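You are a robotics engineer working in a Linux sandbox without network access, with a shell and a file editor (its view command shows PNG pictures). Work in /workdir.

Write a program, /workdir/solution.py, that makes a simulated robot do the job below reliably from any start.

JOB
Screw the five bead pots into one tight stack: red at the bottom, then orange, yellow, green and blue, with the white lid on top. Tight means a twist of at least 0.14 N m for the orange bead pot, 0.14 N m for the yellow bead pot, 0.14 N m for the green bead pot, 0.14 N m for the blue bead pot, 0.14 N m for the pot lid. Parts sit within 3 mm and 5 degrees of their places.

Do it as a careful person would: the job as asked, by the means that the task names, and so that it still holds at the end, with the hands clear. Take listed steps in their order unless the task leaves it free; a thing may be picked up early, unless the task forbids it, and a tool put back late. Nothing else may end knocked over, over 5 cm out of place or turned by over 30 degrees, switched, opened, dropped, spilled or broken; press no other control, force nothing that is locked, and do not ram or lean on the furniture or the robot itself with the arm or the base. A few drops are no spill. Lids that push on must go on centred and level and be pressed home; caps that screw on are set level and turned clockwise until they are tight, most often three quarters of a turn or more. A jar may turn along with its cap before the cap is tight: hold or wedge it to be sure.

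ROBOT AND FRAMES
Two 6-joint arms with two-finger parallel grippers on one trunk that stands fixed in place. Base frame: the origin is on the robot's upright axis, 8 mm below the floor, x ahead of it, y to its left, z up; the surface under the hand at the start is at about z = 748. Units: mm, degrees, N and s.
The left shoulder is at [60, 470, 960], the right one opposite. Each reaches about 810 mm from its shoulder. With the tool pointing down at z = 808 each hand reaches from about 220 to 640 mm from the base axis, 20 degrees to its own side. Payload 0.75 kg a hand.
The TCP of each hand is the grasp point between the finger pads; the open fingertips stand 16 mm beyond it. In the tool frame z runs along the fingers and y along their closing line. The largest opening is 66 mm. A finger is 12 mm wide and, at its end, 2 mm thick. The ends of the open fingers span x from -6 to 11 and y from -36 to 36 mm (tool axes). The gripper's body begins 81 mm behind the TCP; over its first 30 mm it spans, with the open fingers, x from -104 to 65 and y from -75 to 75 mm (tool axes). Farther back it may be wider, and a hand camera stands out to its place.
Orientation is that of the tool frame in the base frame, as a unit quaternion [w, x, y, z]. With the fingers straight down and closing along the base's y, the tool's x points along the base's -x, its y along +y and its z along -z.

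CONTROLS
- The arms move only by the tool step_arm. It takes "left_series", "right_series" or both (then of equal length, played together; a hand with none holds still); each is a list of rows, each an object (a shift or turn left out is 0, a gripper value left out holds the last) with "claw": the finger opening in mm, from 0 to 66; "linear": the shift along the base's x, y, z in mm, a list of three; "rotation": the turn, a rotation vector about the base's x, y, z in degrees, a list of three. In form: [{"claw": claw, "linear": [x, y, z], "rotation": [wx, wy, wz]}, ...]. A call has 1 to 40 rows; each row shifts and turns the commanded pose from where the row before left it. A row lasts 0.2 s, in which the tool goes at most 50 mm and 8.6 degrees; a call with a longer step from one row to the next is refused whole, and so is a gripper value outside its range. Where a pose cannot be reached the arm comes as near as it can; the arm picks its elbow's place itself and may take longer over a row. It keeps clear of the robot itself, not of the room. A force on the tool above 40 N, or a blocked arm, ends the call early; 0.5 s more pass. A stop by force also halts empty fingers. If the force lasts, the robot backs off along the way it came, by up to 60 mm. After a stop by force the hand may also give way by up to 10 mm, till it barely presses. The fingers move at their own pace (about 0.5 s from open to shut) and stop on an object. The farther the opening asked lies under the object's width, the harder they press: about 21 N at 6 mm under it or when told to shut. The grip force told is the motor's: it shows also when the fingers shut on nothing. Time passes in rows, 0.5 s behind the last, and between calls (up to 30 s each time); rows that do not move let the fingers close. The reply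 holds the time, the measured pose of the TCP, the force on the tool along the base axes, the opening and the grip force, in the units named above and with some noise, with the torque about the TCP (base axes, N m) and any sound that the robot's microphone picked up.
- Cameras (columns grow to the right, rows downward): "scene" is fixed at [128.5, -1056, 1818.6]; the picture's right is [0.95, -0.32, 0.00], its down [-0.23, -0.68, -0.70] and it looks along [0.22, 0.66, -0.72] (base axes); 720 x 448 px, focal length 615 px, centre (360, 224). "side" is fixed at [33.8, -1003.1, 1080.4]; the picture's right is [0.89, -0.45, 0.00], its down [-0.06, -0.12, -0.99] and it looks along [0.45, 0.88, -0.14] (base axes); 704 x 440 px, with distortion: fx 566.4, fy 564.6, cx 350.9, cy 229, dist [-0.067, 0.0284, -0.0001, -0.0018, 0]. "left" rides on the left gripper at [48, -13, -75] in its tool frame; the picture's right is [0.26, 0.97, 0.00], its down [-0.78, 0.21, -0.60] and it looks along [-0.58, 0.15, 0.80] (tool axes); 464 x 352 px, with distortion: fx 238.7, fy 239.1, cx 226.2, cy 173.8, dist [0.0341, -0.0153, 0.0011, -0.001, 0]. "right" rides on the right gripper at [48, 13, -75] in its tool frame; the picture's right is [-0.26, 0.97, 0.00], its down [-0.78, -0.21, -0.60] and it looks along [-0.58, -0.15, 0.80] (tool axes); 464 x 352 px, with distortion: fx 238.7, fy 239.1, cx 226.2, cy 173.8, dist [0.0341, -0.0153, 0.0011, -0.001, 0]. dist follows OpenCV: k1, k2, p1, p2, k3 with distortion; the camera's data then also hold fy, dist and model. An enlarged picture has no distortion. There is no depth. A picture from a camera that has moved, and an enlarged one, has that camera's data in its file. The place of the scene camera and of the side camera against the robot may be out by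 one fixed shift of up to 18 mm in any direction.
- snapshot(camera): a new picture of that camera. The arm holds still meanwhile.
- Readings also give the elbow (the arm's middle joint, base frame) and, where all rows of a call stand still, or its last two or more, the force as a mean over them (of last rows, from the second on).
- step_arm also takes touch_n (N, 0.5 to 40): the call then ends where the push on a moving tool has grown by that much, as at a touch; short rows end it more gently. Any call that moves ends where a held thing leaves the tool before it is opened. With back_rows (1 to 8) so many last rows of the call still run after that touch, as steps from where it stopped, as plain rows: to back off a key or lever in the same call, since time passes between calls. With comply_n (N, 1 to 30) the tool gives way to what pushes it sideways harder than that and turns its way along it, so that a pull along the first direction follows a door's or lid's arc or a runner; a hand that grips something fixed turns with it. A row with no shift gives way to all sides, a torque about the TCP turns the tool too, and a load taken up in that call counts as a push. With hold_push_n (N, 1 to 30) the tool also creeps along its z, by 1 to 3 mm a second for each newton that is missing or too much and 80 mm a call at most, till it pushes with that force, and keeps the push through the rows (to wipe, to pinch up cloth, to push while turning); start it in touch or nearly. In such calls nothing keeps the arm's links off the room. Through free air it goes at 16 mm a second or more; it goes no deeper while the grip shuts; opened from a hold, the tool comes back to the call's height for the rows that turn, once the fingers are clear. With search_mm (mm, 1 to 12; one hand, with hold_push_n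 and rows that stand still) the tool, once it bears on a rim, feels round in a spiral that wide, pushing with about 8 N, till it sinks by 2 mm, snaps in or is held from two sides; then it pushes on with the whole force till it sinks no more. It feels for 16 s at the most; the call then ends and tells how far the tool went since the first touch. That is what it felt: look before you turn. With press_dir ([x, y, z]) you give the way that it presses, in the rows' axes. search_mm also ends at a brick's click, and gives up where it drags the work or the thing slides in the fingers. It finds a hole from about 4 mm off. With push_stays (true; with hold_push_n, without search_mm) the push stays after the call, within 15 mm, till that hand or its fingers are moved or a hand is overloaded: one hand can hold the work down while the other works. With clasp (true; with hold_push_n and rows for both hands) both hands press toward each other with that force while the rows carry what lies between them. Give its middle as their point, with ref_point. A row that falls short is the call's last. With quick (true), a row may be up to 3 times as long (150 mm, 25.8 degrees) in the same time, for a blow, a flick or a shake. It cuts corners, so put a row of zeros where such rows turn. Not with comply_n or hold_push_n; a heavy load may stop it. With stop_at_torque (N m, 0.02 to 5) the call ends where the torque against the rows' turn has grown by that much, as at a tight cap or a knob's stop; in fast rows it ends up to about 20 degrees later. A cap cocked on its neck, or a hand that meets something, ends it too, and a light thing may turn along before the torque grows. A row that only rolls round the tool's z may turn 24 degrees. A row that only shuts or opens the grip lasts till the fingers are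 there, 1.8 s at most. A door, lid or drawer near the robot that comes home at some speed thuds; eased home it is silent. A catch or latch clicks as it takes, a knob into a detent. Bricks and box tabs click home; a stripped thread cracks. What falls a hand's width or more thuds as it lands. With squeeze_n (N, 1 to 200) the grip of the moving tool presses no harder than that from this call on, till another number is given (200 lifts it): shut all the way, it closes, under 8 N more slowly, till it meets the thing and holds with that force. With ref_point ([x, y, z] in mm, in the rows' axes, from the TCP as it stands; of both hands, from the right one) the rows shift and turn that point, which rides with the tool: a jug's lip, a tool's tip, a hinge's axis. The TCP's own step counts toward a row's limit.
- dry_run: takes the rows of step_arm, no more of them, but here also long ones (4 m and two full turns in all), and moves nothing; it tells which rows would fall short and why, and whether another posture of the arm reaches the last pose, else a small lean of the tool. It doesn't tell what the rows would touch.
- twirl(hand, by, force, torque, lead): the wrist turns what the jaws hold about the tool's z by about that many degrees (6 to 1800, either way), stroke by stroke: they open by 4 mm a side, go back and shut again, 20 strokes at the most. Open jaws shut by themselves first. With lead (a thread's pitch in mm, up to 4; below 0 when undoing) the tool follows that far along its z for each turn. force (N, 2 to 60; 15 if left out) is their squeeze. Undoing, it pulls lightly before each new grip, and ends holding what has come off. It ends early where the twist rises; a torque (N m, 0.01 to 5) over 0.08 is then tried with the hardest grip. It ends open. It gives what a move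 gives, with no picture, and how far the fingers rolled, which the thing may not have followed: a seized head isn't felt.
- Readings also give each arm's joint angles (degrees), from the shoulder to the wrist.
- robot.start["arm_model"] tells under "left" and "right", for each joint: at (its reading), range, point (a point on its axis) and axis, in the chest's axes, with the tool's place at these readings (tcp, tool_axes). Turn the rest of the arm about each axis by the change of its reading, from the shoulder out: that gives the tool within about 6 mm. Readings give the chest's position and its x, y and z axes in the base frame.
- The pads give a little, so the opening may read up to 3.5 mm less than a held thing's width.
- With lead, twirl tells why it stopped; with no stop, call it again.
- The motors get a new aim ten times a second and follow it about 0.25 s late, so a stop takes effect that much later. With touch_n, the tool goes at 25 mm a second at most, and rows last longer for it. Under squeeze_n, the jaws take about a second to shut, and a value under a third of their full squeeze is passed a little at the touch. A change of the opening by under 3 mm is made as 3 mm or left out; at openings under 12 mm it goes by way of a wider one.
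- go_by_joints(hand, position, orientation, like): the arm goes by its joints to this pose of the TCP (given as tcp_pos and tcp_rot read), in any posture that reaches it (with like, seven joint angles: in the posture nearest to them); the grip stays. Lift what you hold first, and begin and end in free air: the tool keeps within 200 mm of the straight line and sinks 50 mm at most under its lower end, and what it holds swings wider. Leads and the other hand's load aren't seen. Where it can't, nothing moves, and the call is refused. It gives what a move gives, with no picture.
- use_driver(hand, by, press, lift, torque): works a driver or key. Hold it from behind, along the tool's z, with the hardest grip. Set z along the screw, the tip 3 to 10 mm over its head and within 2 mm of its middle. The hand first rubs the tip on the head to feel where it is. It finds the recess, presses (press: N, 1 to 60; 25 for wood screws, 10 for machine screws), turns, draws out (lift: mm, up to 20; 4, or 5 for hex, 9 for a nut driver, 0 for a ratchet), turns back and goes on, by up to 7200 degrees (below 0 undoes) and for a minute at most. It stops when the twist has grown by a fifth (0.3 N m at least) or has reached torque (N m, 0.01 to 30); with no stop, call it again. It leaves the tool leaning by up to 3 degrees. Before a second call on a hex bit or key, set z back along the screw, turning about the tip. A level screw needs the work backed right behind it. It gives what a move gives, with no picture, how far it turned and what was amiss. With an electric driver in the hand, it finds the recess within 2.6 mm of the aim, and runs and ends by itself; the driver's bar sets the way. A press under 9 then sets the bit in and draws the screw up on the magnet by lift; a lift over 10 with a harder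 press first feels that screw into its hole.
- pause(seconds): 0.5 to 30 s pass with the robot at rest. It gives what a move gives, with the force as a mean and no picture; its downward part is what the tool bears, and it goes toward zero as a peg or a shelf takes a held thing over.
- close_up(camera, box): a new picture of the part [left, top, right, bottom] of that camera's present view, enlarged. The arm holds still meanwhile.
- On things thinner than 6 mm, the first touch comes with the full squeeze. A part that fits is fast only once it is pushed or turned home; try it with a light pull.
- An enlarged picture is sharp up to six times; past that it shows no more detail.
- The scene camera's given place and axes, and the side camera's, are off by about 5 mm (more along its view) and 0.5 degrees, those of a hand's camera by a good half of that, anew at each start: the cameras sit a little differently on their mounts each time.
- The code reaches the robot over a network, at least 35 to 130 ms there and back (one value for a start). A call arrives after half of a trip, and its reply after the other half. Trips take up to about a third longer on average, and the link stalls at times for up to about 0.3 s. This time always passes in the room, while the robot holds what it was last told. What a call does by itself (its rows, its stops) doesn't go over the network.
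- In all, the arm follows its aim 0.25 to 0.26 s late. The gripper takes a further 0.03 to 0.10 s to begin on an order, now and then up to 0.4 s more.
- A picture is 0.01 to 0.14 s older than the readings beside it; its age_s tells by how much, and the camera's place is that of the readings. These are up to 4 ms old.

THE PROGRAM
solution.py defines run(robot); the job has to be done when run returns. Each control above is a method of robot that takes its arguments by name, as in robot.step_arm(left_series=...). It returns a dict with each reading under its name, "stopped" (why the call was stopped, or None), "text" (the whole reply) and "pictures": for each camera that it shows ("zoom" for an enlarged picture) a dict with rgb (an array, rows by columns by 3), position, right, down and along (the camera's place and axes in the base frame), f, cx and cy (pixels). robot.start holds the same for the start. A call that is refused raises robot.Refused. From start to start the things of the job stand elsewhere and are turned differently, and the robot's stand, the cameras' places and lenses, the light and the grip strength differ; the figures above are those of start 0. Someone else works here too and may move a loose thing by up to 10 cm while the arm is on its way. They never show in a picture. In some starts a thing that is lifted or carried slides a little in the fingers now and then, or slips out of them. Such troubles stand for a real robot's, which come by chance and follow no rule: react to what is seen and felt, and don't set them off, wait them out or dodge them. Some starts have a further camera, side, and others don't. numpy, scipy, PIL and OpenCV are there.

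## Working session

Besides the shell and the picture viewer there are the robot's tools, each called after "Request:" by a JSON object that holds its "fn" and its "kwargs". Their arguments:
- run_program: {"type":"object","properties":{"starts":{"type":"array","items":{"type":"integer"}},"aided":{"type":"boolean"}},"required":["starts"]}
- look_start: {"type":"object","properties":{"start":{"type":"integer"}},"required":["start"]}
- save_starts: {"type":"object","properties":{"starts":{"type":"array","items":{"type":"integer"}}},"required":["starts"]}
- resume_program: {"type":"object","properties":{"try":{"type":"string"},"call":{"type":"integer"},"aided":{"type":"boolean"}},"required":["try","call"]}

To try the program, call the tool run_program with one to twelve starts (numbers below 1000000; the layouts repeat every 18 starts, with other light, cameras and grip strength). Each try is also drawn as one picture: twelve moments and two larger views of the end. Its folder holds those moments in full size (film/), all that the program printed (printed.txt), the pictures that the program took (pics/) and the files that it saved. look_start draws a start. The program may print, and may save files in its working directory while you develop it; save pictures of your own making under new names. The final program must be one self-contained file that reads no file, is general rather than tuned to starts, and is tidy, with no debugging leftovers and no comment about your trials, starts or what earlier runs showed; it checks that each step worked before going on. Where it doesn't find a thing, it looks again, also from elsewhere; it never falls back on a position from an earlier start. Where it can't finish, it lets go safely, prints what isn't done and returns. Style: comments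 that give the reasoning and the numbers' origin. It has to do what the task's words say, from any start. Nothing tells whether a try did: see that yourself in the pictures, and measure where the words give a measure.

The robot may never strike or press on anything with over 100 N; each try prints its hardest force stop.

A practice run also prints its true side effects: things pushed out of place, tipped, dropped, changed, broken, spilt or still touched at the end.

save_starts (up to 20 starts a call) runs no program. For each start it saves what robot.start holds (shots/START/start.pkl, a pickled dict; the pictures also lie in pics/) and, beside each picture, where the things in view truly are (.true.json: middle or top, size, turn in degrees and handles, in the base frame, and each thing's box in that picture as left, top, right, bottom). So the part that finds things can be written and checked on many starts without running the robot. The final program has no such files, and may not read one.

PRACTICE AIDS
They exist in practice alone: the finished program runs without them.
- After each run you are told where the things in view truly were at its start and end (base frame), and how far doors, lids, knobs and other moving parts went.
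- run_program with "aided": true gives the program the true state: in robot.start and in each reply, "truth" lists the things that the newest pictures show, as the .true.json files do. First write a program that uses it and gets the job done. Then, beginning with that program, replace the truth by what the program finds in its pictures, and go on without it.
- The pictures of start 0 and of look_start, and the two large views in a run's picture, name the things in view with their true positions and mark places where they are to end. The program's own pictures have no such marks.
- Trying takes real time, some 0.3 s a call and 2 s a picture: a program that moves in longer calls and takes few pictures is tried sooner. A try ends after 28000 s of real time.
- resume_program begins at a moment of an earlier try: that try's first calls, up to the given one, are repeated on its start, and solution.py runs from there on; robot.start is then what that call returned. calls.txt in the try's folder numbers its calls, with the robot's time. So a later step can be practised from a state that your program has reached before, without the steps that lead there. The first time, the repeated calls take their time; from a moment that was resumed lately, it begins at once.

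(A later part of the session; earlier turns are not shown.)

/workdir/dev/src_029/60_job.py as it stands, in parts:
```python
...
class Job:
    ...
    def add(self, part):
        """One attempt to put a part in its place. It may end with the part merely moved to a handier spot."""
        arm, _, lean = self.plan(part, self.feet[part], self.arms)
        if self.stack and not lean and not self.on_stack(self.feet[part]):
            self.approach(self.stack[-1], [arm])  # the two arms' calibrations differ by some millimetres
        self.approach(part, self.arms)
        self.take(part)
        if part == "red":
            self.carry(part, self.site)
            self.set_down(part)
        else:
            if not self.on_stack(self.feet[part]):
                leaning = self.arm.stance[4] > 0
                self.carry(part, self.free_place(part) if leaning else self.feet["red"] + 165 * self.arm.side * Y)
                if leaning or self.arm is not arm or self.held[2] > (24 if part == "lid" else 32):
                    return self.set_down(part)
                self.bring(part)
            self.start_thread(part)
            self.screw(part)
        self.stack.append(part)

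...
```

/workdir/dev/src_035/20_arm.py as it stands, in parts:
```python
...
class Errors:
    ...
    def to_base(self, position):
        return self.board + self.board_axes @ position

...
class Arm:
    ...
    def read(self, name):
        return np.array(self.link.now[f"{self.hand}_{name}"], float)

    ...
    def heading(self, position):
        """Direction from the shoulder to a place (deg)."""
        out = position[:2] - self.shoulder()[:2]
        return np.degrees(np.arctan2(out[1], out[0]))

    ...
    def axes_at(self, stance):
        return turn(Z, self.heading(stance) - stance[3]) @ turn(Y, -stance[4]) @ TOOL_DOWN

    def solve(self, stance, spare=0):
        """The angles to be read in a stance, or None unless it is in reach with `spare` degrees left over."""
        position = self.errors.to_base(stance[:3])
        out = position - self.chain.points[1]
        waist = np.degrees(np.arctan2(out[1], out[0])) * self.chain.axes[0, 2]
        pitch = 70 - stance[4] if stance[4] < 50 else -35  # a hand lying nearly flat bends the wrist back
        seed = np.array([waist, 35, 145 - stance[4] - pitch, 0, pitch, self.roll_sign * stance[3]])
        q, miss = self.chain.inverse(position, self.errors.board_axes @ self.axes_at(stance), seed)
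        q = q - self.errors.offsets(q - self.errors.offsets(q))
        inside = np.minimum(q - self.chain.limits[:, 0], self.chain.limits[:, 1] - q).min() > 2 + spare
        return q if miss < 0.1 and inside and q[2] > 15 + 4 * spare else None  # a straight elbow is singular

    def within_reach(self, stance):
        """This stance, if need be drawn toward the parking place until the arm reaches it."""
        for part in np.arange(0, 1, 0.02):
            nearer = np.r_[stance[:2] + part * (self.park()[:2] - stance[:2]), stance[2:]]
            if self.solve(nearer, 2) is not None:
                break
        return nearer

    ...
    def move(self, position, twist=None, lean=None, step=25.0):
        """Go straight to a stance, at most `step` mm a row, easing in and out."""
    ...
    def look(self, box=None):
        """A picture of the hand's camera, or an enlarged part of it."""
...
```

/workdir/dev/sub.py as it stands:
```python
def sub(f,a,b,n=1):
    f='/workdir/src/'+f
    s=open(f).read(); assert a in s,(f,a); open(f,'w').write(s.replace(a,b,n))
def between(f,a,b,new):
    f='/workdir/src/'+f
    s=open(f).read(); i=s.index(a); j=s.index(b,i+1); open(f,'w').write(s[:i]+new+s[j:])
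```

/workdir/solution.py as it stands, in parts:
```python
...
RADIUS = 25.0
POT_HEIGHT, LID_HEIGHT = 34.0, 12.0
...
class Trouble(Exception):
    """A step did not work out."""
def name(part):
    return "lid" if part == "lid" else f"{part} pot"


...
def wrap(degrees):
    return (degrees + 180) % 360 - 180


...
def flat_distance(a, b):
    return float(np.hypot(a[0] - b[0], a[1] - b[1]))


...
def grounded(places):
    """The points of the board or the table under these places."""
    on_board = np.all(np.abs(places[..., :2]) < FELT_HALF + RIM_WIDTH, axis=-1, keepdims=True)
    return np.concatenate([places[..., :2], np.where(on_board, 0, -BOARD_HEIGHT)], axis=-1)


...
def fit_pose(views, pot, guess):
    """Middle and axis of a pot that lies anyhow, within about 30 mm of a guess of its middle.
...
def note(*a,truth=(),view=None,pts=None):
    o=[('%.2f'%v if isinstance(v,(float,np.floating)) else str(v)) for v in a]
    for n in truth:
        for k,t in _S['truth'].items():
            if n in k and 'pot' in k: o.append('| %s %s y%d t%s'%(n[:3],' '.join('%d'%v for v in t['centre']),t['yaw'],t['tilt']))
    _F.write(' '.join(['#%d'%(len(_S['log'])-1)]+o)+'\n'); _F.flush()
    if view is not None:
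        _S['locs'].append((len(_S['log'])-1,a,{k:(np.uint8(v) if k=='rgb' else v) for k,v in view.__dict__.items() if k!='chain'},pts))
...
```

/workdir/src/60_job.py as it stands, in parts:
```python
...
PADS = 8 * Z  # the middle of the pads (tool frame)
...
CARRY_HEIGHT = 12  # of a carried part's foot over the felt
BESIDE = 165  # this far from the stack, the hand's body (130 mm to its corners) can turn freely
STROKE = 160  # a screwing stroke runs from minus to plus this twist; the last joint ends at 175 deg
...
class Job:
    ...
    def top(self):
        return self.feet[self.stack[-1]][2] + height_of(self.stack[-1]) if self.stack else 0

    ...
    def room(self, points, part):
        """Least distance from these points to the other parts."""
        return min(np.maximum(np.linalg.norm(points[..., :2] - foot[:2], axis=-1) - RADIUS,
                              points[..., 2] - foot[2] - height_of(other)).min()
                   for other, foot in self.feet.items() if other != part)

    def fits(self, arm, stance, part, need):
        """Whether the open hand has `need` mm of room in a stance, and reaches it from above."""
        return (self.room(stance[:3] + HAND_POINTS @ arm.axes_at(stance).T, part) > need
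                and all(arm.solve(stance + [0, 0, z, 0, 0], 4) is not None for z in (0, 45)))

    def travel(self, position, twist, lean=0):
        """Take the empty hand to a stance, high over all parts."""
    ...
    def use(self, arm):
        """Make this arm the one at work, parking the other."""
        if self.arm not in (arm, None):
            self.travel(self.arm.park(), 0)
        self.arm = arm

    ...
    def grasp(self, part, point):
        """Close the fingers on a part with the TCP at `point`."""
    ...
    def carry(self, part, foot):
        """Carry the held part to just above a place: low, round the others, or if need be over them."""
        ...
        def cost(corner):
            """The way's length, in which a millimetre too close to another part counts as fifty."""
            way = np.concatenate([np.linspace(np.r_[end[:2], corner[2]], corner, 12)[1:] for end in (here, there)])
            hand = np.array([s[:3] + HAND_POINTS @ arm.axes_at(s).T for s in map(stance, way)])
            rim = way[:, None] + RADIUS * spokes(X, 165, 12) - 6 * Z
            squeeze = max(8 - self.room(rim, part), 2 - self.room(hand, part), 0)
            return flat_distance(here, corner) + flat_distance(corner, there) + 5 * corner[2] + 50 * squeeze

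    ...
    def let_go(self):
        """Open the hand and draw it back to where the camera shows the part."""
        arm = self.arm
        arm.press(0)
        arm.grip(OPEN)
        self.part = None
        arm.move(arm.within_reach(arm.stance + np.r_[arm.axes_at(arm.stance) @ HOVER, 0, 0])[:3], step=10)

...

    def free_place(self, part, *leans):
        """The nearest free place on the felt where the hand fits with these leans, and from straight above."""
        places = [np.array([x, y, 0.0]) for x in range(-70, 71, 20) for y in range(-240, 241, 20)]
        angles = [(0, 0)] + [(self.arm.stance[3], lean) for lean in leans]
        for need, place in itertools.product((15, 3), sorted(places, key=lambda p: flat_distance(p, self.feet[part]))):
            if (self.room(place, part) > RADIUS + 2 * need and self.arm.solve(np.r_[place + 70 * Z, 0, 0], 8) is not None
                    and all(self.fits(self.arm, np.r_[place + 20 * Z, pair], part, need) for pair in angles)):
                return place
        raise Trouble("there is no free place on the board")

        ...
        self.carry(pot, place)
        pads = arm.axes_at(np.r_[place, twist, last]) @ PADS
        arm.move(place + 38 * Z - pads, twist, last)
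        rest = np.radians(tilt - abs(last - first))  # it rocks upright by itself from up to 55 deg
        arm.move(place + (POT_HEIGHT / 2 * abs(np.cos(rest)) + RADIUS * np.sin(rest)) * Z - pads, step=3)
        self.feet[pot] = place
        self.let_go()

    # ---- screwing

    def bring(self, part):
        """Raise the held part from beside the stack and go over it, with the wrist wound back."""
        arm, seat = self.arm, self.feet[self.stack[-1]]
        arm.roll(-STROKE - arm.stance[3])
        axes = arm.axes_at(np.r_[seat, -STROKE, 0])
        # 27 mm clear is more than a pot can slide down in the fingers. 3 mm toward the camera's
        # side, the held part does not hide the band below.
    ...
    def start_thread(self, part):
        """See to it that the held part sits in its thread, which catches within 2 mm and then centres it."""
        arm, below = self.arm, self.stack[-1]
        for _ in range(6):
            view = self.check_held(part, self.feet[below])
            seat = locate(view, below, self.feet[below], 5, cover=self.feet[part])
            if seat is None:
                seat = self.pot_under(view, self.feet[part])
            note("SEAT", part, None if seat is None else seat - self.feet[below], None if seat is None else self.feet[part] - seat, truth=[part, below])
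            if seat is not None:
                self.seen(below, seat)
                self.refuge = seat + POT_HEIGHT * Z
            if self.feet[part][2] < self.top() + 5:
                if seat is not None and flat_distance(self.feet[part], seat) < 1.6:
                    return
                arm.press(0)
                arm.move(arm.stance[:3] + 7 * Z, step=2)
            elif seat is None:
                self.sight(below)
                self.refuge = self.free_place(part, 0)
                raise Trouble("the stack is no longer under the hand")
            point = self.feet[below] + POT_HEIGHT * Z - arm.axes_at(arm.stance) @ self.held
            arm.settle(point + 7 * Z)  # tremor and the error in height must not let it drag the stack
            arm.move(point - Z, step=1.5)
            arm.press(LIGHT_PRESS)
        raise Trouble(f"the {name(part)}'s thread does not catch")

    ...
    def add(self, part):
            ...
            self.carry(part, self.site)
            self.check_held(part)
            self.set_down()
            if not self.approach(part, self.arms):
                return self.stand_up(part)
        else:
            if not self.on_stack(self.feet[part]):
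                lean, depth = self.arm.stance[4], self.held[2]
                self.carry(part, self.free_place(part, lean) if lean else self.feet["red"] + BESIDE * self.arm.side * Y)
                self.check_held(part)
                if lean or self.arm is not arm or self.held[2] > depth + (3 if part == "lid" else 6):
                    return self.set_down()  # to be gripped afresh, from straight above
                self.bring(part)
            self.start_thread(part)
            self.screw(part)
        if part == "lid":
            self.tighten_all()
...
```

```bash
cd /workdir && python3 - <<'E'
exec(open('/workdir/dev/sub.py').read())
f='60_job.py'
between(f,'    def free_place(self','    # ---- screwing','''    def free_place(self, part, *angles):
        """The nearest free place where the hand fits as it is, from straight above, and at these twists and leans."""
        arm, foot = self.arm, self.feet[part]
        places = grounded(np.array([(x, y) for x in (-190, -170, -150, *range(-70, 71, 20))
                                    for y in range(-240, 241, 20)], float))
        angles = [arm.stance[3:], (arm.stance[3], 0), (0, 0), *angles]
        taken = [self.site, self.feet["red"]] if self.stack else []
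        nearest = sorted(places, key=lambda place: flat_distance(place, foot) + 200 * (place[2] > foot[2] + 4))
        for need, place in itertools.product((15, 5), nearest):
            if (self.room(place, part) > RADIUS + 2 * need and all(flat_distance(place, p) > BESIDE for p in taken)
                    and arm.solve(np.r_[place + 70 * Z, 0, 0], 8) is not None
                    and all(self.fits(arm, np.r_[place + 25 * Z, pair], part, need) for pair in angles)):
                return place
        raise Trouble("there is no free place")

    def stand_up(self, pot):
        """Stand a pot that lies or leans after a fall on a free place. Upside down it takes two goes."""
        guess, views = self.feet[pot] + 20 * Z, []
        for twist in (-110, 0, 110):
            stance = np.r_[guess[:2], max(90, self.top() + POT_HEIGHT + 30), twist, 0]
            stance[:3] += 0.5 * stance[2] * self.arm.axes_at(stance)[:, 0]  # aslant, so that the band shows
            self.travel(self.arm.within_reach(stance)[:3], twist)
            views.append(self.arm.look())
        middle, tilt, direction = fit_pose(views, pot, guess)
        self.feet[pot] = grounded(middle)
        # The hand leans with the pot to grip it, as far as it can, and the other way to let go.
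        for first, arm, sign in itertools.product((min(tilt / 2, 25), 0, -20, -35), self.arms[::self.arm.side], (1, -1)):
            twist = wrap(arm.heading(middle) - direction + 90 - 90 * sign)
            axes = arm.axes_at(np.r_[middle, twist, -sign * first])
            if self.fits(arm, np.r_[middle - axes @ PADS, twist, -sign * first], pot, 2):
                break
        else:
            raise Trouble(f"neither hand can get at the fallen {name(pot)}")
        note("STAND", arm.hand, twist, first, sign)
        self.use(arm)
        self.travel(middle - 60 * axes[:, 2], twist, -sign * min(first, 0))
        arm.move(arm.stance[:3], lean=-sign * first)
        self.grasp(pot, middle - axes @ PADS)
        last = min(tilt - first, 48)  # any further, the hand's body nears the ground
        outward = 0 if sign > 0 else np.copysign(STROKE, twist)  # the arm follows that lean most easily
        place = self.free_place(pot, (outward, sign * last))
        self.carry(pot, place)
        for angles in ((twist, 0), (outward, 0), (outward, sign * last)):
            pads = arm.axes_at(np.r_[place, angles]) @ PADS
            arm.move(place + 40 * Z - pads, *angles)
        rest = np.radians(tilt - first - last)  # from up to 55 deg it rocks upright by itself
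        arm.move(place + (POT_HEIGHT / 2 * abs(np.cos(rest)) + RADIUS * abs(np.sin(rest))) * Z - pads, step=3)
        self.feet[pot] = place
        self.let_go()

''')
sub(f,'self.free_place(part, 0)','self.free_place(part)')
sub(f,'self.free_place(part, lean)','self.free_place(part)')
sub(f,'''            squeeze = max(8 - self.room(rim, part), 2 - self.room(hand, part), 0)
''','''            climb = grounded(rim)[..., 2].max() - self.feet[part][2]  # having slid down, it would catch the board's edge
            squeeze = max(8 - self.room(rim, part), 2 - self.room(hand, part), climb + CARRY_HEIGHT - corner[2], 0)
''')
sub('20_arm.py','''        position = self.errors.to_base(stance[:3])
        out =''','''        position = self.errors.to_base(stance[:3])
        if np.hypot(*position[:2]) < 240:  # the arm would meet the trunk
            return None
        out =''')
E
sh build.sh; cat dev/drop.py >> solution.py
```

```text
(no output)
```

Request:
{"fn": "run_program", "kwargs": {"starts": [2,7,10,11], "aided": true}}

```text
start 2: the program ran to its end; ended at 3422 s after 2094 calls; force stops 0; side effects: none; picture: runs/037_start2/film.png
truly, at the start (base frame, mm): red bead pot middle [516.0, 19.0, 770.0], turned -93.0 degrees; orange bead pot middle [544.0, -183.0, 770.0], turned -93.0 degrees; yellow bead pot middle [493.0, 141.0, 770.0], turned -93.0 degrees; green bead pot middle [479.0, -99.0, 770.0], turned -93.0 degrees; blue bead pot middle [567.0, 216.0, 770.0], turned -93.0 degrees; pot lid middle [571.0, -59.0, 759.0], turned -93.0 degrees; bead pot board middle [516.0, 19.0, 749.0], turned -93.0 degrees
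truly, at the end (base frame, mm): 
Trying again: dropped orange.
#303 !! ['stopped in row 11 (right hand): the held thing left the tool; the commanded pose is now th']
Trying again: the right arm: stopped in row 11 (right hand): the held thing left the tool; the commanded pose is now the measured one.
Trying again: dropped yellow.
Trying again: dropped green.
#1116 !! ['heard: thud']
Trying again: dropped blue.
#1550 !! ['heard: thud']
Trying again: dropped lid.
Trying again: the right hand cannot reach [-175.    0.  209.   14.    0.].
Trying again: the right hand cannot reach [-175.    0.  209.   14.    0.].
Trying again: the right hand cannot reach [-175.    0.  209.   14.    0.].
Trying again: the right hand cannot reach [-175.    0.  209.   14.    0.].
Trying again: the right hand cannot reach [-175.    0.  209.   14.    0.].
Trying again: the right hand cannot reach [-175.    0.  209.   14.    0.].
Trying again: the right hand cannot reach [-175.    0.  209.   14.    0.].
Trying again: the right hand cannot reach [-175.    0.  209.   14.    0.].
Gave up: too many attempts at the lid.
Not screwed tight in the stack: lid.

start 7: the program ran to its end; ended at 1755 s after 1126 calls; force stops 0; side effects: none; picture: runs/037_start7/film.png
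truly, at the start (base frame, mm): red bead pot middle [504.0, 18.0, 764.0], turned -85.0 degrees; orange bead pot middle [563.0, -177.0, 764.0], turned -85.0 degrees; yellow bead pot middle [463.0, 135.0, 764.0], turned -85.0 degrees; green bead pot middle [486.0, -104.0, 764.0], turned -85.0 degrees; blue bead pot middle [525.0, 221.0, 764.0], turned -85.0 degrees; pot lid middle [571.0, -51.0, 753.0], turned -85.0 degrees; bead pot board middle [504.0, 18.0, 743.0], turned -85.0 degrees
truly, at the end (base frame, mm): red bead pot middle [329.0, -13.0, 756.0], turned -47.0 degrees; orange bead pot middle [329.0, -13.0, 784.0], turned -101.0 degrees; yellow bead pot middle [497.0, 89.0, 764.0], turned -57.0 degrees; green bead pot middle [485.0, -104.0, 764.0], turned -85.0 degrees; blue bead pot middle [525.0, 221.0, 764.0], turned -85.0 degrees; pot lid middle [571.0, -51.0, 753.0], turned -85.0 degrees
Trying again: dropped orange.
Trying again: dropped yellow.
Trying again: neither hand can get at the fallen yellow pot.
Trying again: neither hand can get at the fallen yellow pot.
Trying again: neither hand can get at the fallen yellow pot.
Trying again: neither hand can get at the fallen yellow pot.
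Gave up: too many attempts at the yellow pot.
Not screwed tight in the stack: yellow pot, green pot, blue pot, lid.

start 10: the program ran to its end; ended at 2613 s after 1138 calls; force stops 0; side effects: none; picture: runs/037_start10/film.png
truly, at the start (base frame, mm): red bead pot middle [510.0, 38.0, 758.0], turned -88.0 degrees; orange bead pot middle [556.0, -161.0, 758.0], turned -88.0 degrees; yellow bead pot middle [477.0, 157.0, 758.0], turned -88.0 degrees; green bead pot middle [484.0, -83.0, 758.0], turned -88.0 degrees; blue bead pot middle [544.0, 239.0, 758.0], turned -88.0 degrees; pot lid middle [573.0, -35.0, 747.0], turned -88.0 degrees; bead pot board middle [510.0, 38.0, 737.0], turned -88.0 degrees
truly, at the end (base frame, mm): red bead pot middle [341.0, -6.0, 750.0], turned -105.0 degrees; orange bead pot middle [290.0, -529.0, 758.0], turned -95.0 degrees; yellow bead pot middle [454.0, 210.0, 758.0], turned -94.0 degrees; green bead pot middle [484.0, -83.0, 758.0], turned -88.0 degrees; blue bead pot middle [544.0, 239.0, 758.0], turned -88.0 degrees; pot lid middle [573.0, -35.0, 747.0], turned -88.0 degrees
Trying again: dropped orange.
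Trying again: the orange pot is nowhere to be seen.
Trying again: the orange pot is nowhere to be seen.
Trying again: the orange pot is nowhere to be seen.
Trying again: the orange pot is nowhere to be seen.
Trying again: the orange pot is nowhere to be seen.
Trying again: the orange pot is nowhere to be seen.
Trying again: the orange pot is nowhere to be seen.
Trying again: the orange pot is nowhere to be seen.
Trying again: the orange pot is nowhere to be seen.
Trying again: the orange pot is nowhere to be seen.
Trying again: the orange pot is nowhere to be seen.
Gave up: too many attempts at the orange pot.
Not screwed tight in the stack: orange pot, yellow pot, green pot, blue pot, lid.

start 11: the program ran to its end; ended at 2838 s after 1892 calls; force stops 0; side effects: none; picture: runs/037_start11/film.png
truly, at the start (base frame, mm): red bead pot middle [525.0, 28.0, 762.0], turned -87.0 degrees; orange bead pot middle [576.0, -170.0, 762.0], turned -87.0 degrees; yellow bead pot middle [489.0, 146.0, 762.0], turned -87.0 degrees; green bead pot middle [501.0, -94.0, 762.0], turned -87.0 degrees; blue bead pot middle [554.0, 229.0, 762.0], turned -87.0 degrees; pot lid middle [589.0, -44.0, 751.0], turned -87.0 degrees; bead pot board middle [525.0, 28.0, 741.0], turned -87.0 degrees
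truly, at the end (base frame, mm): red bead pot middle [333.0, 1.0, 754.0], turned 123.0 degrees; orange bead pot middle [333.0, 1.0, 782.0], turned -22.0 degrees; yellow bead pot middle [333.0, 1.0, 810.0], turned 48.0 degrees; green bead pot middle [333.0, 1.0, 839.0], turned 120.0 degrees; blue bead pot middle [333.0, 1.0, 867.0], turned 1.0 degrees; pot lid middle [298.0, -138.0, 743.0], turned 18.0 degrees
Trying again: dropped orange.
Trying again: dropped yellow.
Trying again: there is no free place.
Trying again: dropped green.
#1428 !! ['heard: thud']
Trying again: dropped blue.
#1732 !! ['heard: thud']
Trying again: dropped lid.
Trying again: the fingers missed the lid.
Trying again: the fingers missed the lid.
Trying again: the fingers missed the lid.
Trying again: the fingers missed the lid.
Trying again: the fingers missed the lid.
Trying again: the fingers missed the lid.
Trying again: the fingers missed the lid.
Trying again: the fingers missed the lid.
Trying again: the fingers missed the lid.
Trying again: the fingers missed the lid.
Gave up: too many attempts at the lid.
Not screwed tight in the stack: lid.
```

```bash
cd /workdir && wc -l src/* && cat build.sh && cat src/10_head.py src/20_arm.py
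```

```text
   53 src/10_head.py
  324 src/20_arm.py
   70 src/30_view.py
  146 src/40_calib.py
  161 src/50_parts.py
  574 src/60_job.py
 1328 total
cat src/*.py dev/harness.py > solution.py; python3 -m py_compile solution.py
"""Screw five bead pots and their lid into one tight stack."""
import copy
import itertools

import cv2
import numpy as np
from scipy.ndimage import gaussian_filter1d, uniform_filter1d
from scipy.optimize import differential_evolution, least_squares
from scipy.spatial.transform import Rotation

X, Y, Z = np.eye(3)
TOOL_DOWN = np.diag([-1.0, 1.0, -1.0])
OPEN = 66  # the fingers' largest opening

# The kit's measures (mm).
POTS = ("red", "orange", "yellow", "green", "blue")
PARTS = POTS + ("lid",)
RADIUS = 25.0
POT_HEIGHT, LID_HEIGHT = 34.0, 12.0
BAND_HEIGHT = 10.0
STOREY = 28.2
FELT_HALF = np.array([102.0, 272.0])
RIM_WIDTH = BOARD_HEIGHT = 8.0


class Trouble(Exception):
    """A step did not work out."""


def name(part):
    return "lid" if part == "lid" else f"{part} pot"


def height_of(part):
    return LID_HEIGHT if part == "lid" else POT_HEIGHT


def wrap(degrees):
    return (degrees + 180) % 360 - 180


def turn(axis, degrees):
    """Matrix of a turn about a unit axis."""
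    return Rotation.from_rotvec(np.multiply(axis, degrees), degrees=True).as_matrix()


def flat_distance(a, b):
    return float(np.hypot(a[0] - b[0], a[1] - b[1]))


def unit(vectors):
    return vectors / np.linalg.norm(vectors, axis=-1, keepdims=True)


class Link:
    """The robot's controls, keeping the newest readings."""

    def __init__(self, robot):
        self.robot = robot
        self.now = dict(robot.start)

    def call(self, control, **arguments):
        try:
            reply = getattr(self.robot, control)(**arguments)
        except self.robot.Refused as refusal:
            raise Trouble(f"{control} was refused: {refusal}") from None
        self.now.update(reply)
        return reply


class Chain:
    """An arm's kinematics as its motors tell them: base frame, six angles in degrees."""

    USED = [0, 1, 3, 4, 5, 6]  # the third of the seven listed joints is fixed

    def __init__(self, start, hand):
        model = start["arm_model"][hand]
        chest, axes = np.array(start["chest position"]), np.array(start["chest axes"])
        self.at = np.array(model["at"])[self.USED]
        self.limits = np.array(model["range"])[self.USED]
        self.points = chest + np.array(model["point"])[self.USED] @ axes
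        self.axes = np.array(model["axis"])[self.USED] @ axes
        self.axes /= np.linalg.norm(self.axes, axis=1, keepdims=True)
        self.tcp = chest + np.array(model["tcp"]) @ axes
        self.tool = Rotation.from_matrix((np.array(model["tool_axes"]) @ axes).T).as_matrix()

    def forward(self, q):
        """Position and axes of the tool, and the Jacobian (per radian)."""
        rotation, shift = np.eye(3), np.zeros(3)
        axes, points = [], []
        for axis, point, step in zip(self.axes, self.points, turn(self.axes, (q - self.at)[:, None])):
            axes.append(rotation @ axis)
            points.append(rotation @ point + shift)
            shift = shift + rotation @ (point - step @ point)
            rotation = rotation @ step
        position = rotation @ self.tcp + shift
        jacobian = np.hstack([np.cross(axes, position - np.array(points)), axes]).T
        return position, rotation @ self.tool, jacobian

    def inverse(self, position, axes, q):
        """Angles near q that give this pose, and how far they miss it (mm)."""
        weight = np.array([1, 1, 1, 200, 200, 200])  # a radian counts as the hand's length
        for _ in range(60):
            p, r, jacobian = self.forward(q)
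            miss = np.r_[position - p, Rotation.from_matrix(axes @ r.T).as_rotvec()] * weight
            if np.linalg.norm(miss) < 1e-3:
                break
            j = jacobian * weight[:, None]
            step = np.linalg.solve(j.T @ j + 4 * np.eye(6), j.T @ miss)
            q = q + np.degrees(step) * min(1, 0.3 / np.abs(step).max())
        return q, np.linalg.norm(miss)


class Errors:
    """What separates an arm's readings from the truth, and where it finds the board."""

    # Expected sizes: offsets of the five joints after the waist (deg; the waist's merges with the
    # board's place), bending of shoulder and elbow under weight (deg), shift of the hand (mm), turn
    # of the camera on its mount (deg); then the board's x, y, z and yaw, which are all but free.
    SPREAD = np.array([1, 1, 3, 3, 3, 1.5, 1.5, 0.4, 0.4, 0.4, 0.3, 0.3, 0.3, 1e6, 1e6, 1e6, 1e6])

    def __init__(self, values, mount_shift=(0, 0, 0)):
        self.values = values
        self.mount_shift, self.mount_turn = np.array(mount_shift), turn(values[10:13], 1)
        self.board, self.board_axes = values[13:16], turn(Z, values[16])

    def offsets(self, q):
        """True angles less read ones. The levers are counted from a middling posture."""
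        upper, fore = np.sin(np.radians([q[1], q[1] + q[2]]))
        offsets = np.r_[0, self.values[:5]]
        offsets[1:3] += self.values[5:7] * [upper + 0.7 * fore - 1.2, fore - 0.9]
        return offsets

    def to_board(self, position):
        return (position - self.board) @ self.board_axes

    def to_base(self, position):
        return self.board + self.board_axes @ position

    def tool_pose(self, chain, q):
        """The tool's true position and axes in the board frame."""
        position, axes, _ = chain.forward(q + self.offsets(q))
        return self.to_board(position + axes @ self.values[7:10]), self.board_axes.T @ axes


class Arm:
    """Moves one arm by its true pose in the board frame.

    A stance is (x, y, z, twist, lean): the TCP, the hand's clockwise turn seen from above (0 with
    its camera toward the shoulder) and how far the fingers lean away from the camera's side. The
    fingers always close along a level line.
    """

    FRICTION = np.array([0.28, 0.7, 0.35, 0.05, 0.08, 0.3])  # a joint stops this short (deg)
    STIFFNESS = np.array([43, 265, 227, 10.4, 37.1, 10.4])  # of the joints (N m per radian)
    CLOSE_ENOUGH = np.array([0.06, 0.07, 0.1, 0.2, 0.2, 0.3])  # each about 0.6 mm at the TCP

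    def __init__(self, link, hand):
        self.link, self.hand = link, hand
        self.side = 1 if hand == "left" else -1
        self.chain = Chain(link.robot.start, hand)
        self.roll_sign = np.sign(self.chain.axes[5] @ self.chain.tool[:, 2])
        self.errors = Errors(np.zeros(len(Errors.SPREAD)))
        self.friction = np.tile(self.FRICTION, (3, 1))  # learnt as it goes; row 1 forward, row -1 back
        self.aim = None  # the joint angles last commanded
        self.stance = None
        self.whole_view = None
        self.idle = 0  # the torque that the last joint's friction alone shows

    def read(self, name):
        return np.array(self.link.now[f"{self.hand}_{name}"], float)

    def angles(self):
        """The joint angles, refined by the TCP's reading, which is told more finely."""
        axes = Rotation.from_quat(self.read("tcp_rot"), scalar_first=True).as_matrix()
        return self.chain.inverse(self.read("tcp_pos"), axes, self.read("joint angles")[Chain.USED])[0]

    def pose(self):
        return self.errors.tool_pose(self.chain, self.angles())

    def shoulder(self):
        return self.errors.to_board(self.chain.points[1])

    def heading(self, position):
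        """Direction from the shoulder to a place (deg)."""
        out = position[:2] - self.shoulder()[:2]
        return np.degrees(np.arctan2(out[1], out[0]))

    def twist_toward(self, position, direction):
        """The twist at which the camera looks in a direction (deg from x), as far as the wrist allows."""
        return np.clip(wrap(self.heading(position) - direction), -160, 160)

    def park(self):
        """A place high up before the shoulder, out of the other arm's way."""
        return self.errors.to_board(np.array([280, 400 * self.side, 980]))

    def axes_at(self, stance):
        return turn(Z, self.heading(stance) - stance[3]) @ turn(Y, -stance[4]) @ TOOL_DOWN

    def solve(self, stance, spare=0):
        """The angles to be read in a stance, or None unless it is in reach with `spare` degrees left over."""
        position = self.errors.to_base(stance[:3])
        if np.hypot(*position[:2]) < 240:  # the arm would meet the trunk
            return None
        out = position - self.chain.points[1]
        waist = np.degrees(np.arctan2(out[1], out[0])) * self.chain.axes[0, 2]
        pitch = 70 - stance[4] if stance[4] < 50 else -35  # a hand lying nearly flat bends the wrist back
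        seed = np.array([waist, 35, 145 - stance[4] - pitch, 0, pitch, self.roll_sign * stance[3]])
        q, miss = self.chain.inverse(position, self.errors.board_axes @ self.axes_at(stance), seed)
        q = q - self.errors.offsets(q - self.errors.offsets(q))
        inside = np.minimum(q - self.chain.limits[:, 0], self.chain.limits[:, 1] - q).min() > 2 + spare
        return q if miss < 0.1 and inside and q[2] > 15 + 4 * spare else None  # a straight elbow is singular

    def within_reach(self, stance):
        """This stance, if need be drawn toward the parking place until the arm reaches it."""
        for part in np.arange(0, 1, 0.02):
            nearer = np.r_[stance[:2] + part * (self.park()[:2] - stance[:2]), stance[2:]]
            if self.solve(nearer, 2) is not None:
                break
        return nearer

    @staticmethod
    def sag(q):
        """What shoulder and elbow must be told in addition to bear the arm's weight (deg)."""
        return np.array([0, -0.5 - 1.25 * np.sin(np.radians(q[1])), -0.35, 0, 0, 0])

    def jump(self, aim):
        """Command these angles by go_by_joints, the one control that sets the aim absolutely."""
        position, axes, _ = self.chain.forward(aim)
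        self.link.call("go_by_joints", hand=self.hand, position=position.tolist(),
                       orientation=Rotation.from_matrix(axes).as_quat(scalar_first=True).tolist(),
                       like=np.insert(aim, 2, 0).tolist())
        self.aim = aim

    def swing(self, position, twist, lean):
        """Go to a stance by the joints, which can change the wrist's posture. For free air only."""
        self.stance = np.r_[position, twist, lean].astype(float)
        q = self.solve(self.stance)
        if q is None:
            raise Trouble(f"the {self.hand} hand cannot reach {np.round(self.stance)}")
        self.jump(q + self.sag(q))

    def take_stance(self):
        """Adopt the stance that the arm is in."""
        position, axes = self.pose()
        ahead = np.cross(axes[:, 1], Z)
        twist = self.heading(position) - np.degrees(np.arctan2(ahead[1], ahead[0]))
        self.stance = np.r_[position, wrap(twist), np.degrees(np.arcsin(axes[:, 2] @ ahead))]

    def drive(self, aims):
        """Command a series of joint angles, one a row."""
        poses = [self.chain.forward(q)[:2] for q in [self.aim, *aims]]
        rows = [{"linear": (p1 - p0).tolist(),
                 "rotation": Rotation.from_matrix(r1 @ r0.T).as_rotvec(degrees=True).tolist()}
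                for (p0, r0), (p1, r1) in zip(poses, poses[1:])]
        self.aim = aims[-1]
        for first in range(0, len(rows), 40):
            reply = self.link.call("step_arm", **{f"{self.hand}_series": rows[first:first + 40]})
            if reply["stopped"] or "out of reach" in reply["text"]:
                self.aim = self.angles()  # a stop leaves the robot's aim where the arm is
                self.take_stance()
                raise Trouble(f"the {self.hand} arm: {reply['stopped'] or 'out of reach'}")

    def follow(self, path):
        """Make the joints pass through these angles, leading each by its friction."""
        start = last = self.angles()
        way, aims, joints = np.zeros(6, int), [], range(6)
        for q in path:
            moves = np.abs(q - last) > self.CLOSE_ENOUGH
            way[moves] = np.sign(q - last)[moves]
            lead = way * self.friction[way, joints]
            if not aims:  # take up the slack first
                aims.append(np.r_[(start + self.sag(start) + lead)[:3], self.aim[3:]])
            last = np.where(moves, q, last)
            aims.append(q + self.sag(q) + lead)
        self.drive(aims)
        # Short moves are the ones that must end well, so the leads are learnt from them.
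        short = np.abs(last - start) < 1.5
        self.friction[way, joints] += 0.3 * short * way * np.clip(q - self.angles(), -0.3, 0.3)
        self.friction = np.clip(self.friction, 0.3 * self.FRICTION, 2 * self.FRICTION)
        # Left with its whole lead a joint would creep on at the next tremor. The jump also mends
        # the robot's own aim, which fast rows leave a few millimetres off.
        self.rest_at(self.aim - 0.7 * lead)

    def rest_at(self, aim):
        """Set an aim close by: absolutely if the robot allows it there, else by a row."""
        try:
            self.jump(aim)
        except Trouble:
            note("REFUSED")
            self.drive([aim])

    def move(self, position, twist=None, lean=None, step=25.0):
        """Go straight to a stance, at most `step` mm a row, easing in and out."""
        goal = np.r_[position, self.stance[3] if twist is None else twist,
                     self.stance[4] if lean is None else lean]
        way = goal - self.stance
        length, angle = np.linalg.norm(way[:3]), np.hypot(*way[3:])
        # 8 degrees a row at most, of which the waist's swing takes up to one for every 4 mm.
        parts = np.linspace(0, 1, int(1.5 * max(length / step, (angle + length / 4) / 8)) + 3)[1:]
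        path = [self.solve(self.stance + way * t * t * (3 - 2 * t)) for t in parts]
        if any(q is None for q in path):
            raise Trouble(f"the {self.hand} hand cannot reach {np.round(goal)}")
        self.stance = goal
        self.follow(path)

    def settle(self, position, step=4.0):
        """Move, and again until the miss is down to the wrist's tremor of about 1 mm."""
        for attempt in range(8):
            self.move(position, step=step)
            miss = position - self.pose()[0]
            if attempt and np.linalg.norm(miss) > 6:
                raise Trouble(f"something is in the {self.hand} hand's way")
            if np.hypot(*miss[:2]) < 1.2 and abs(miss[2]) < 1.0:
                break
        note("settle", attempt, self.pose()[0] - position, np.degrees(self.pose()[1][:2, 2]))

    def press_lead(self, q, force):
        """By how much the aims must lead the joints to press straight down, with no sideways push."""
        return np.degrees(-force * self.chain.forward(q)[2][2] / 1000 / self.STIFFNESS)

    def press(self, force):
        """Bear down where the hand is now; a force of 0 relaxes the arm."""
        q = self.angles()
        self.drive(list(np.linspace(self.aim, q + self.sag(q) + self.press_lead(q, force), 6)[1:]))
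        if force > 5:
            # The arm gives under the load and bends the wrist, which would drag the stack along.
            q = self.angles()
            missing = np.clip(force - self.read("ft_force")[2], -10, 10)
            self.drive([np.r_[(self.aim + self.press_lead(q, missing))[:3], (q + self.press_lead(q, force))[3:]]])
        self.stance[:3] = self.pose()[0]

    def roll(self, degrees):
        """Turn the last joint alone, clockwise seen from above, 15 degrees a row."""
        goal = self.aim + np.r_[np.zeros(5), self.roll_sign * degrees]
        self.stance[3] += degrees
        self.drive(list(np.linspace(self.aim, goal, int(abs(degrees) / 15) + 2)[1:]))

    def torques(self, count=5):
        """The twist against a clockwise turn, and the bending moment. Means, as a reading scatters by 0.03 N m."""
        readings = []
        for _ in range(count):
            self.link.call("pause", seconds=0.5)
            readings.append(self.read("moment"))
        moment = np.mean(readings, axis=0)
        return moment[2] - self.idle, np.hypot(*moment[:2])

    def grip(self, opening):
        self.link.call("step_arm", **{f"{self.hand}_series": [{"claw": opening}]})

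    def holds(self):
        """Whether the fingers have stopped on something as wide as a part."""
        return abs(self.read("gripper_width") - 2 * RADIUS) < 8

    def look(self, box=None):
        """A picture of the hand's camera, or an enlarged part of it."""
        if box is None:
            picture = self.link.call("snapshot", camera=self.hand)["pictures"][self.hand]
        else:
            picture = self.link.call("close_up", camera=self.hand, box=box)["pictures"]["zoom"]
        view = View(picture, self.chain, self.angles(), self.errors)
        if box is None:
            self.whole_view = view
        return view

    def zoom(self, *feet):
        """An enlarged picture of parts that stand at these places."""
        view = copy.copy(self.whole_view)
        view.q = self.angles()
        view.place(self.errors)
        pixels = view.project(np.concatenate([foot + 32 * spokes(X, 165, 12) + z * Z
                                              for foot in feet for z in (0, STOREY)]))
        low, high = np.maximum(pixels.min(0), 0), np.minimum(pixels.max(0), view.size)
        size = view.size // 8 * np.clip(np.ceil(8 * np.max((high - low) / view.size)), 3, 7)
        corner = np.clip((low + high - size) // 2, 0, view.size - size)
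        return self.look([int(v) for v in (*corner, *(corner + size))])
```

```bash
cd /workdir && cat src/30_view.py src/40_calib.py
```

```text
class View:
    """A hand camera's picture together with the camera's true place in the board frame."""

    def __init__(self, picture, chain, q, errors):
        self.rgb = np.asarray(picture["rgb"], np.float32)
        self.size = np.array(self.rgb.shape[1::-1])
        self.focal = np.array([picture["f"], picture.get("fy", picture["f"])])
        self.centre = np.array([picture["cx"], picture["cy"]]) - 0.5  # to pixel middles
        self.distortion = picture.get("dist", np.zeros(5))
        self.chain, self.q = chain, q
        tcp, tool, _ = chain.forward(q)
        axes = Rotation.from_matrix(np.transpose([picture[k] for k in ("right", "down", "along")]))
        self.mount = (np.array(picture["position"]) - tcp) @ tool, tool.T @ axes.as_matrix()
        self.place(errors)

    def place(self, errors):
        self.tcp, self.tool = errors.tool_pose(self.chain, self.q)
        self.position = self.tcp + self.tool @ (self.mount[0] + errors.mount_shift)
        self.axes = self.tool @ errors.mount_turn @ self.mount[1]

    def lens(self, points):
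        """Pixels of points given in the camera's own axes."""
        depth = np.maximum(points[..., 2], 1)
        x, y = points[..., 0] / depth, points[..., 1] / depth
        k1, k2, p1, p2, k3 = self.distortion
        r2 = np.minimum(x * x + y * y, 2.5)  # the polynomial holds only within the picture
        gain = 1 + r2 * (k1 + r2 * (k2 + r2 * k3))
        return self.centre + self.focal * np.stack([x * gain + 2 * p1 * x * y + p2 * (r2 + 2 * x * x),
                                                    y * gain + 2 * p2 * x * y + p1 * (r2 + 2 * y * y)], -1)

    def project(self, points):
        return self.lens((points - self.position) @ self.axes)

    def shows(self, pixels):
        return np.all((pixels > 2) & (pixels < self.size - 3), axis=-1)


def sample(image, pixels):
    """An image's values at an array of pixels with two or more leading axes."""
    grid = pixels.reshape(-1, pixels.shape[-2], 2).astype(np.float32)
    values = cv2.remap(image, grid, None, cv2.INTER_LINEAR, borderMode=cv2.BORDER_REPLICATE)
    return values.reshape(pixels.shape[:-1] + image.shape[2:])


def match(view, image, points, across, reach):
    """Shift an outline until it lies on an image's edges.

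    A grey image is to be higher at points + across than at points - across, a coloured one just
    different. The rows of `reach` span the shifts to try. Gives the best shift, and the contrast that each point has there.
    """
    image = cv2.GaussianBlur(image, (0, 0), 0.8)
    grid = np.stack(np.meshgrid(*[np.linspace(-1, 1, 13)] * len(reach)), -1).reshape(-1, len(reach)) @ reach
    spacing = np.linalg.norm(reach[0]) / 6
    length = np.linalg.norm(across, axis=1, keepdims=True)
    shift = np.zeros(3)
    while True:
        at = view.project(points + (shift + grid)[:, None])
        side = view.project(points + shift + across * np.maximum(1, spacing / length)) - view.project(points + shift)
        contrasts = np.nan_to_num([sample(image, at + k * side) - sample(image, at - k * side)
                                   for k in (0.3, 0.6, 1)])
        if image.ndim == 3:
            contrasts = np.linalg.norm(contrasts, axis=-1)
        # asinh lets many fair edges outweigh a few very strong ones.
        best = np.arcsinh(contrasts / (0.03 if image.ndim == 3 else 0.15)).sum((0, 2)).argmax()
        shift = shift + grid[best]
        if spacing < 0.1:
            return shift, contrasts[-1, best]
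        grid, spacing = grid / 3, spacing / 3


def felt_outline():
    """Points every 8 mm along the felt's edge, and their outward normals."""
    points, normals = [], []
    for across, along in ((X, Y), (Y, X)):
        half = FELT_HALF @ along[:2] - 10
        for normal in (across, -across):
            for t in np.arange(-half, half + 1, 8):
                points.append(normal * (FELT_HALF @ across[:2]) + along * t)
                normals.append(normal)
    return np.array(points), np.array(normals)


OUTLINE, OUTWARD = felt_outline()


def spot_board(view):
    """Find the wooden rim in an uncalibrated view: the board's pose and a function from board points to pixels."""
    light = np.log(cv2.GaussianBlur(view.rgb, (0, 0), 1) + 10)
    warmth = cv2.morphologyEx(light[..., 0] - light[..., 2], cv2.MORPH_TOPHAT, np.ones((15, 15)))
    distance = cv2.distanceTransform(np.uint8(warmth < 0.2), cv2.DIST_L2, 3)
    rim = OUTLINE[::2] + OUTWARD[::2] * RIM_WIDTH / 2

    def pixels(points, trials):
        in_base = points @ turn(Z, -trials[:, 3:4]) + trials[:, None, :3]
        camera = turn(trials[:, 4:] @ [X, Y], 1) @ view.axes
        return view.lens((in_base - view.position) @ camera)

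    def misfit(trials):
        at = pixels(rim, trials.T)
        return np.where(view.shows(at), np.sqrt(np.minimum(sample(distance, at), 25)), 5).mean(1)

    # The board's x, y, z and yaw: anywhere ahead within both arms' reach. Then the camera's tilt.
    bounds = [(400, 640), (-130, 130), (715, 785), (-20, 20), (-8, 8), (-8, 8)]
    best = min((differential_evolution(misfit, bounds, popsize=30, maxiter=150, seed=seed, polish=False,
                                       vectorized=True, updating="deferred") for seed in range(3)),
               key=lambda result: result.fun)
    return best.x[:4], lambda points: pixels(points.reshape(-1, 3), best.x[None]).reshape(*points.shape[:-1], 2)


def rim_edges(view, project, reach):
    """Where felt meets wood, within `reach` mm of where `project` expects it.

    Gives the numbers of the outline's points that were found, their pixels and the edge's normals.
    """
    steps = np.arange(-reach - 14, reach + 22, 0.5)
    pixels = project(OUTLINE[:, None] + OUTWARD[:, None] * steps[:, None])
    profiles = sample(cv2.GaussianBlur(view.rgb, (0, 0), 0.7), pixels)
    light = uniform_filter1d(np.log(profiles + 6), 9, axis=1)
    red, warmth = light[..., 0], light[..., 0] - light[..., 2]
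    at = np.flatnonzero(np.abs(steps) <= reach)
    inner, felt, wood, table = at - 18, at - 9, at + 8, at + 36  # in half millimetres
    # Wood is warmer than felt and table, and brighter than felt, though less so than a finger's edge.
    rise = red[:, wood] - red[:, felt]
    likely = (view.shows(pixels[:, inner]) & view.shows(pixels[:, table]) & (rise > 0.12) & (rise < 1)
              & (np.abs(red[:, felt] - red[:, inner]) < 0.3) & (red[:, table] > red[:, felt] - 0.3))
    score = likely * np.minimum(warmth[:, wood] - warmth[:, felt], 1.5 * (warmth[:, wood] - warmth[:, table]))
    found = np.flatnonzero(score.max(1) > 0.2)
    slope = gaussian_filter1d(profiles[..., 0], 1.5, axis=1, order=1)
    offsets = []
    for n in found:
        first = at[score[n].argmax()] - 6
        peak = first + slope[n, first:first + 12].argmax()
        a, b, c = slope[n, peak - 1:peak + 2]
        offsets.append(steps[peak] + np.clip(0.25 * (a - c) / min(a - 2 * b + c, -1e-6), -0.5, 0.5))
    points = OUTLINE[found] + OUTWARD[found] * np.reshape(offsets, (-1, 1))
    along = project(points + np.cross(OUTWARD[found], Z)) - project(points)
    return found, project(points), along[:, ::-1] * [-1, 1] / np.linalg.norm(along, axis=1, keepdims=True)


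def fit_errors(views, edges, errors):
    """The errors that best explain the rim in all views, and each edge point's miss in pixels."""
    def misses(values):
        trial = Errors(values, errors.mount_shift)
        for view in views:
            view.place(trial)
        return np.concatenate([((view.project(OUTLINE[found]) - pixels) * normals).sum(1)
                               for view, (found, pixels, normals) in zip(views, edges)])

    values = least_squares(lambda v: np.r_[misses(v), v / Errors.SPREAD], errors.values,
                           loss="soft_l1", f_scale=0.5, x_scale="jac", max_nfev=40).x
    return Errors(values, errors.mount_shift), np.abs(misses(values))


# A fingertip's outline as the hand's camera sees it (tool frame, y from the pad): upper edge, end
# and lower edge, each with its two ends and the direction that leads off the finger.
FINGER_EDGES = np.array([[[8.99, 2.8, 14], [11.28, 8.36, 2], [0.7, 0, 0.7]],
                         [[7.2, 0.03, 15.84], [0, -0.07, 15.61], [0, -1, 0]],
                         [[-2.08, 0.22, 13], [-6.74, 1.53, 0], [0, -1, 0]]])


def camera_shift(view, opening):
    """The camera's shift on its mount, from where it sees the black fingertips, and the fit's quality."""
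    part = np.linspace(0, 1, 12)[:, None]
    points = np.concatenate([a + (b - a) * part for a, b, _ in FINGER_EDGES]) + Y * opening / 2
    across = 0.5 * np.repeat(FINGER_EDGES[:, 2], len(part), axis=0)
    points, across = (np.concatenate([v, v * [1, -1, 1]]) @ view.tool.T for v in (points, across))
    shift, contrast = match(view, np.log(view.rgb.mean(2) + 40), view.tcp + points, across, 8 * view.tool.T)
    return -shift @ view.tool, np.mean(contrast > 0.1)


# Stances for calibration, for the left hand (the right one mirrors them): x, y, z, the direction in
# which the camera looks, lean. Much roll and some lean tell the wrist's offsets apart.
SURVEY = [(-35, 300, 220, -90, 0), (-55, 220, 230, -30, 0), (-85, 130, 180, 40, 0), (-85, 100, 180, -170, 0),
          (-95, 40, 180, -45, 20), (-175, 0, 190, -50, 0), (-175, 0, 130, 50, 0), (-185, 200, 250, 0, 0)]


def calibrate(arm, shift):
    """Learn the arm's errors and the board's place, from viewpoints shifted by `shift` mm outward."""
    arm.errors = Errors(np.zeros(len(Errors.SPREAD)))  # until the board is found, its frame is the base frame
    arm.take_stance()
    arm.move(arm.park(), 0, 0, step=35)
    arm.roll(20)
    arm.idle += arm.torques(16)[0]
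    note('idle', arm.idle)

    def look_from(x, y, z, direction, lean):
        position = np.array([x, (y + shift) * arm.side, z])
        arm.move(position, arm.twist_toward(position, direction * arm.side), lean, step=35)
        return arm.look()

    arm.grip(49)
    arm.move(arm.stance[:3] + abs(shift) * X, shift)
    mount_shift, quality = camera_shift(arm.look([116, 40, 348, 216]), arm.read("gripper_width"))
    arm.grip(OPEN)
    if quality < 0.7:
        raise Trouble(f"the {arm.hand} camera does not show the fingers")
    views = [look_from(480, 310, 980, -90, 0)]
    board, project = spot_board(views[0])
    edges = [rim_edges(views[0], project, 8)]
    note("first", quality, len(edges[0][0]))
    if len(edges[0][0]) < 50:
        raise Trouble(f"the {arm.hand} camera does not show the board")
    arm.errors, _ = fit_errors(views, edges, Errors(np.r_[np.zeros(13), board], mount_shift))
    arm.take_stance()
    for viewpoint in SURVEY[1:]:
        views.append(look_from(*viewpoint))
        edges.append(rim_edges(views[-1], views[-1].project, 20))
        arm.errors, _ = fit_errors(views, edges, arm.errors)
    edges = [rim_edges(view, view.project, 4) for view in views]
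    arm.errors, misses = fit_errors(views, edges, arm.errors)
    note("cal", arm.hand, len(misses), np.median(misses), np.mean(misses > 1), arm.errors.values, mount_shift)
    if len(misses) < 200 or np.mean(misses > 1) > 0.2:
        raise Trouble(f"the {arm.hand} camera's views of the board do not agree")
    return views
```

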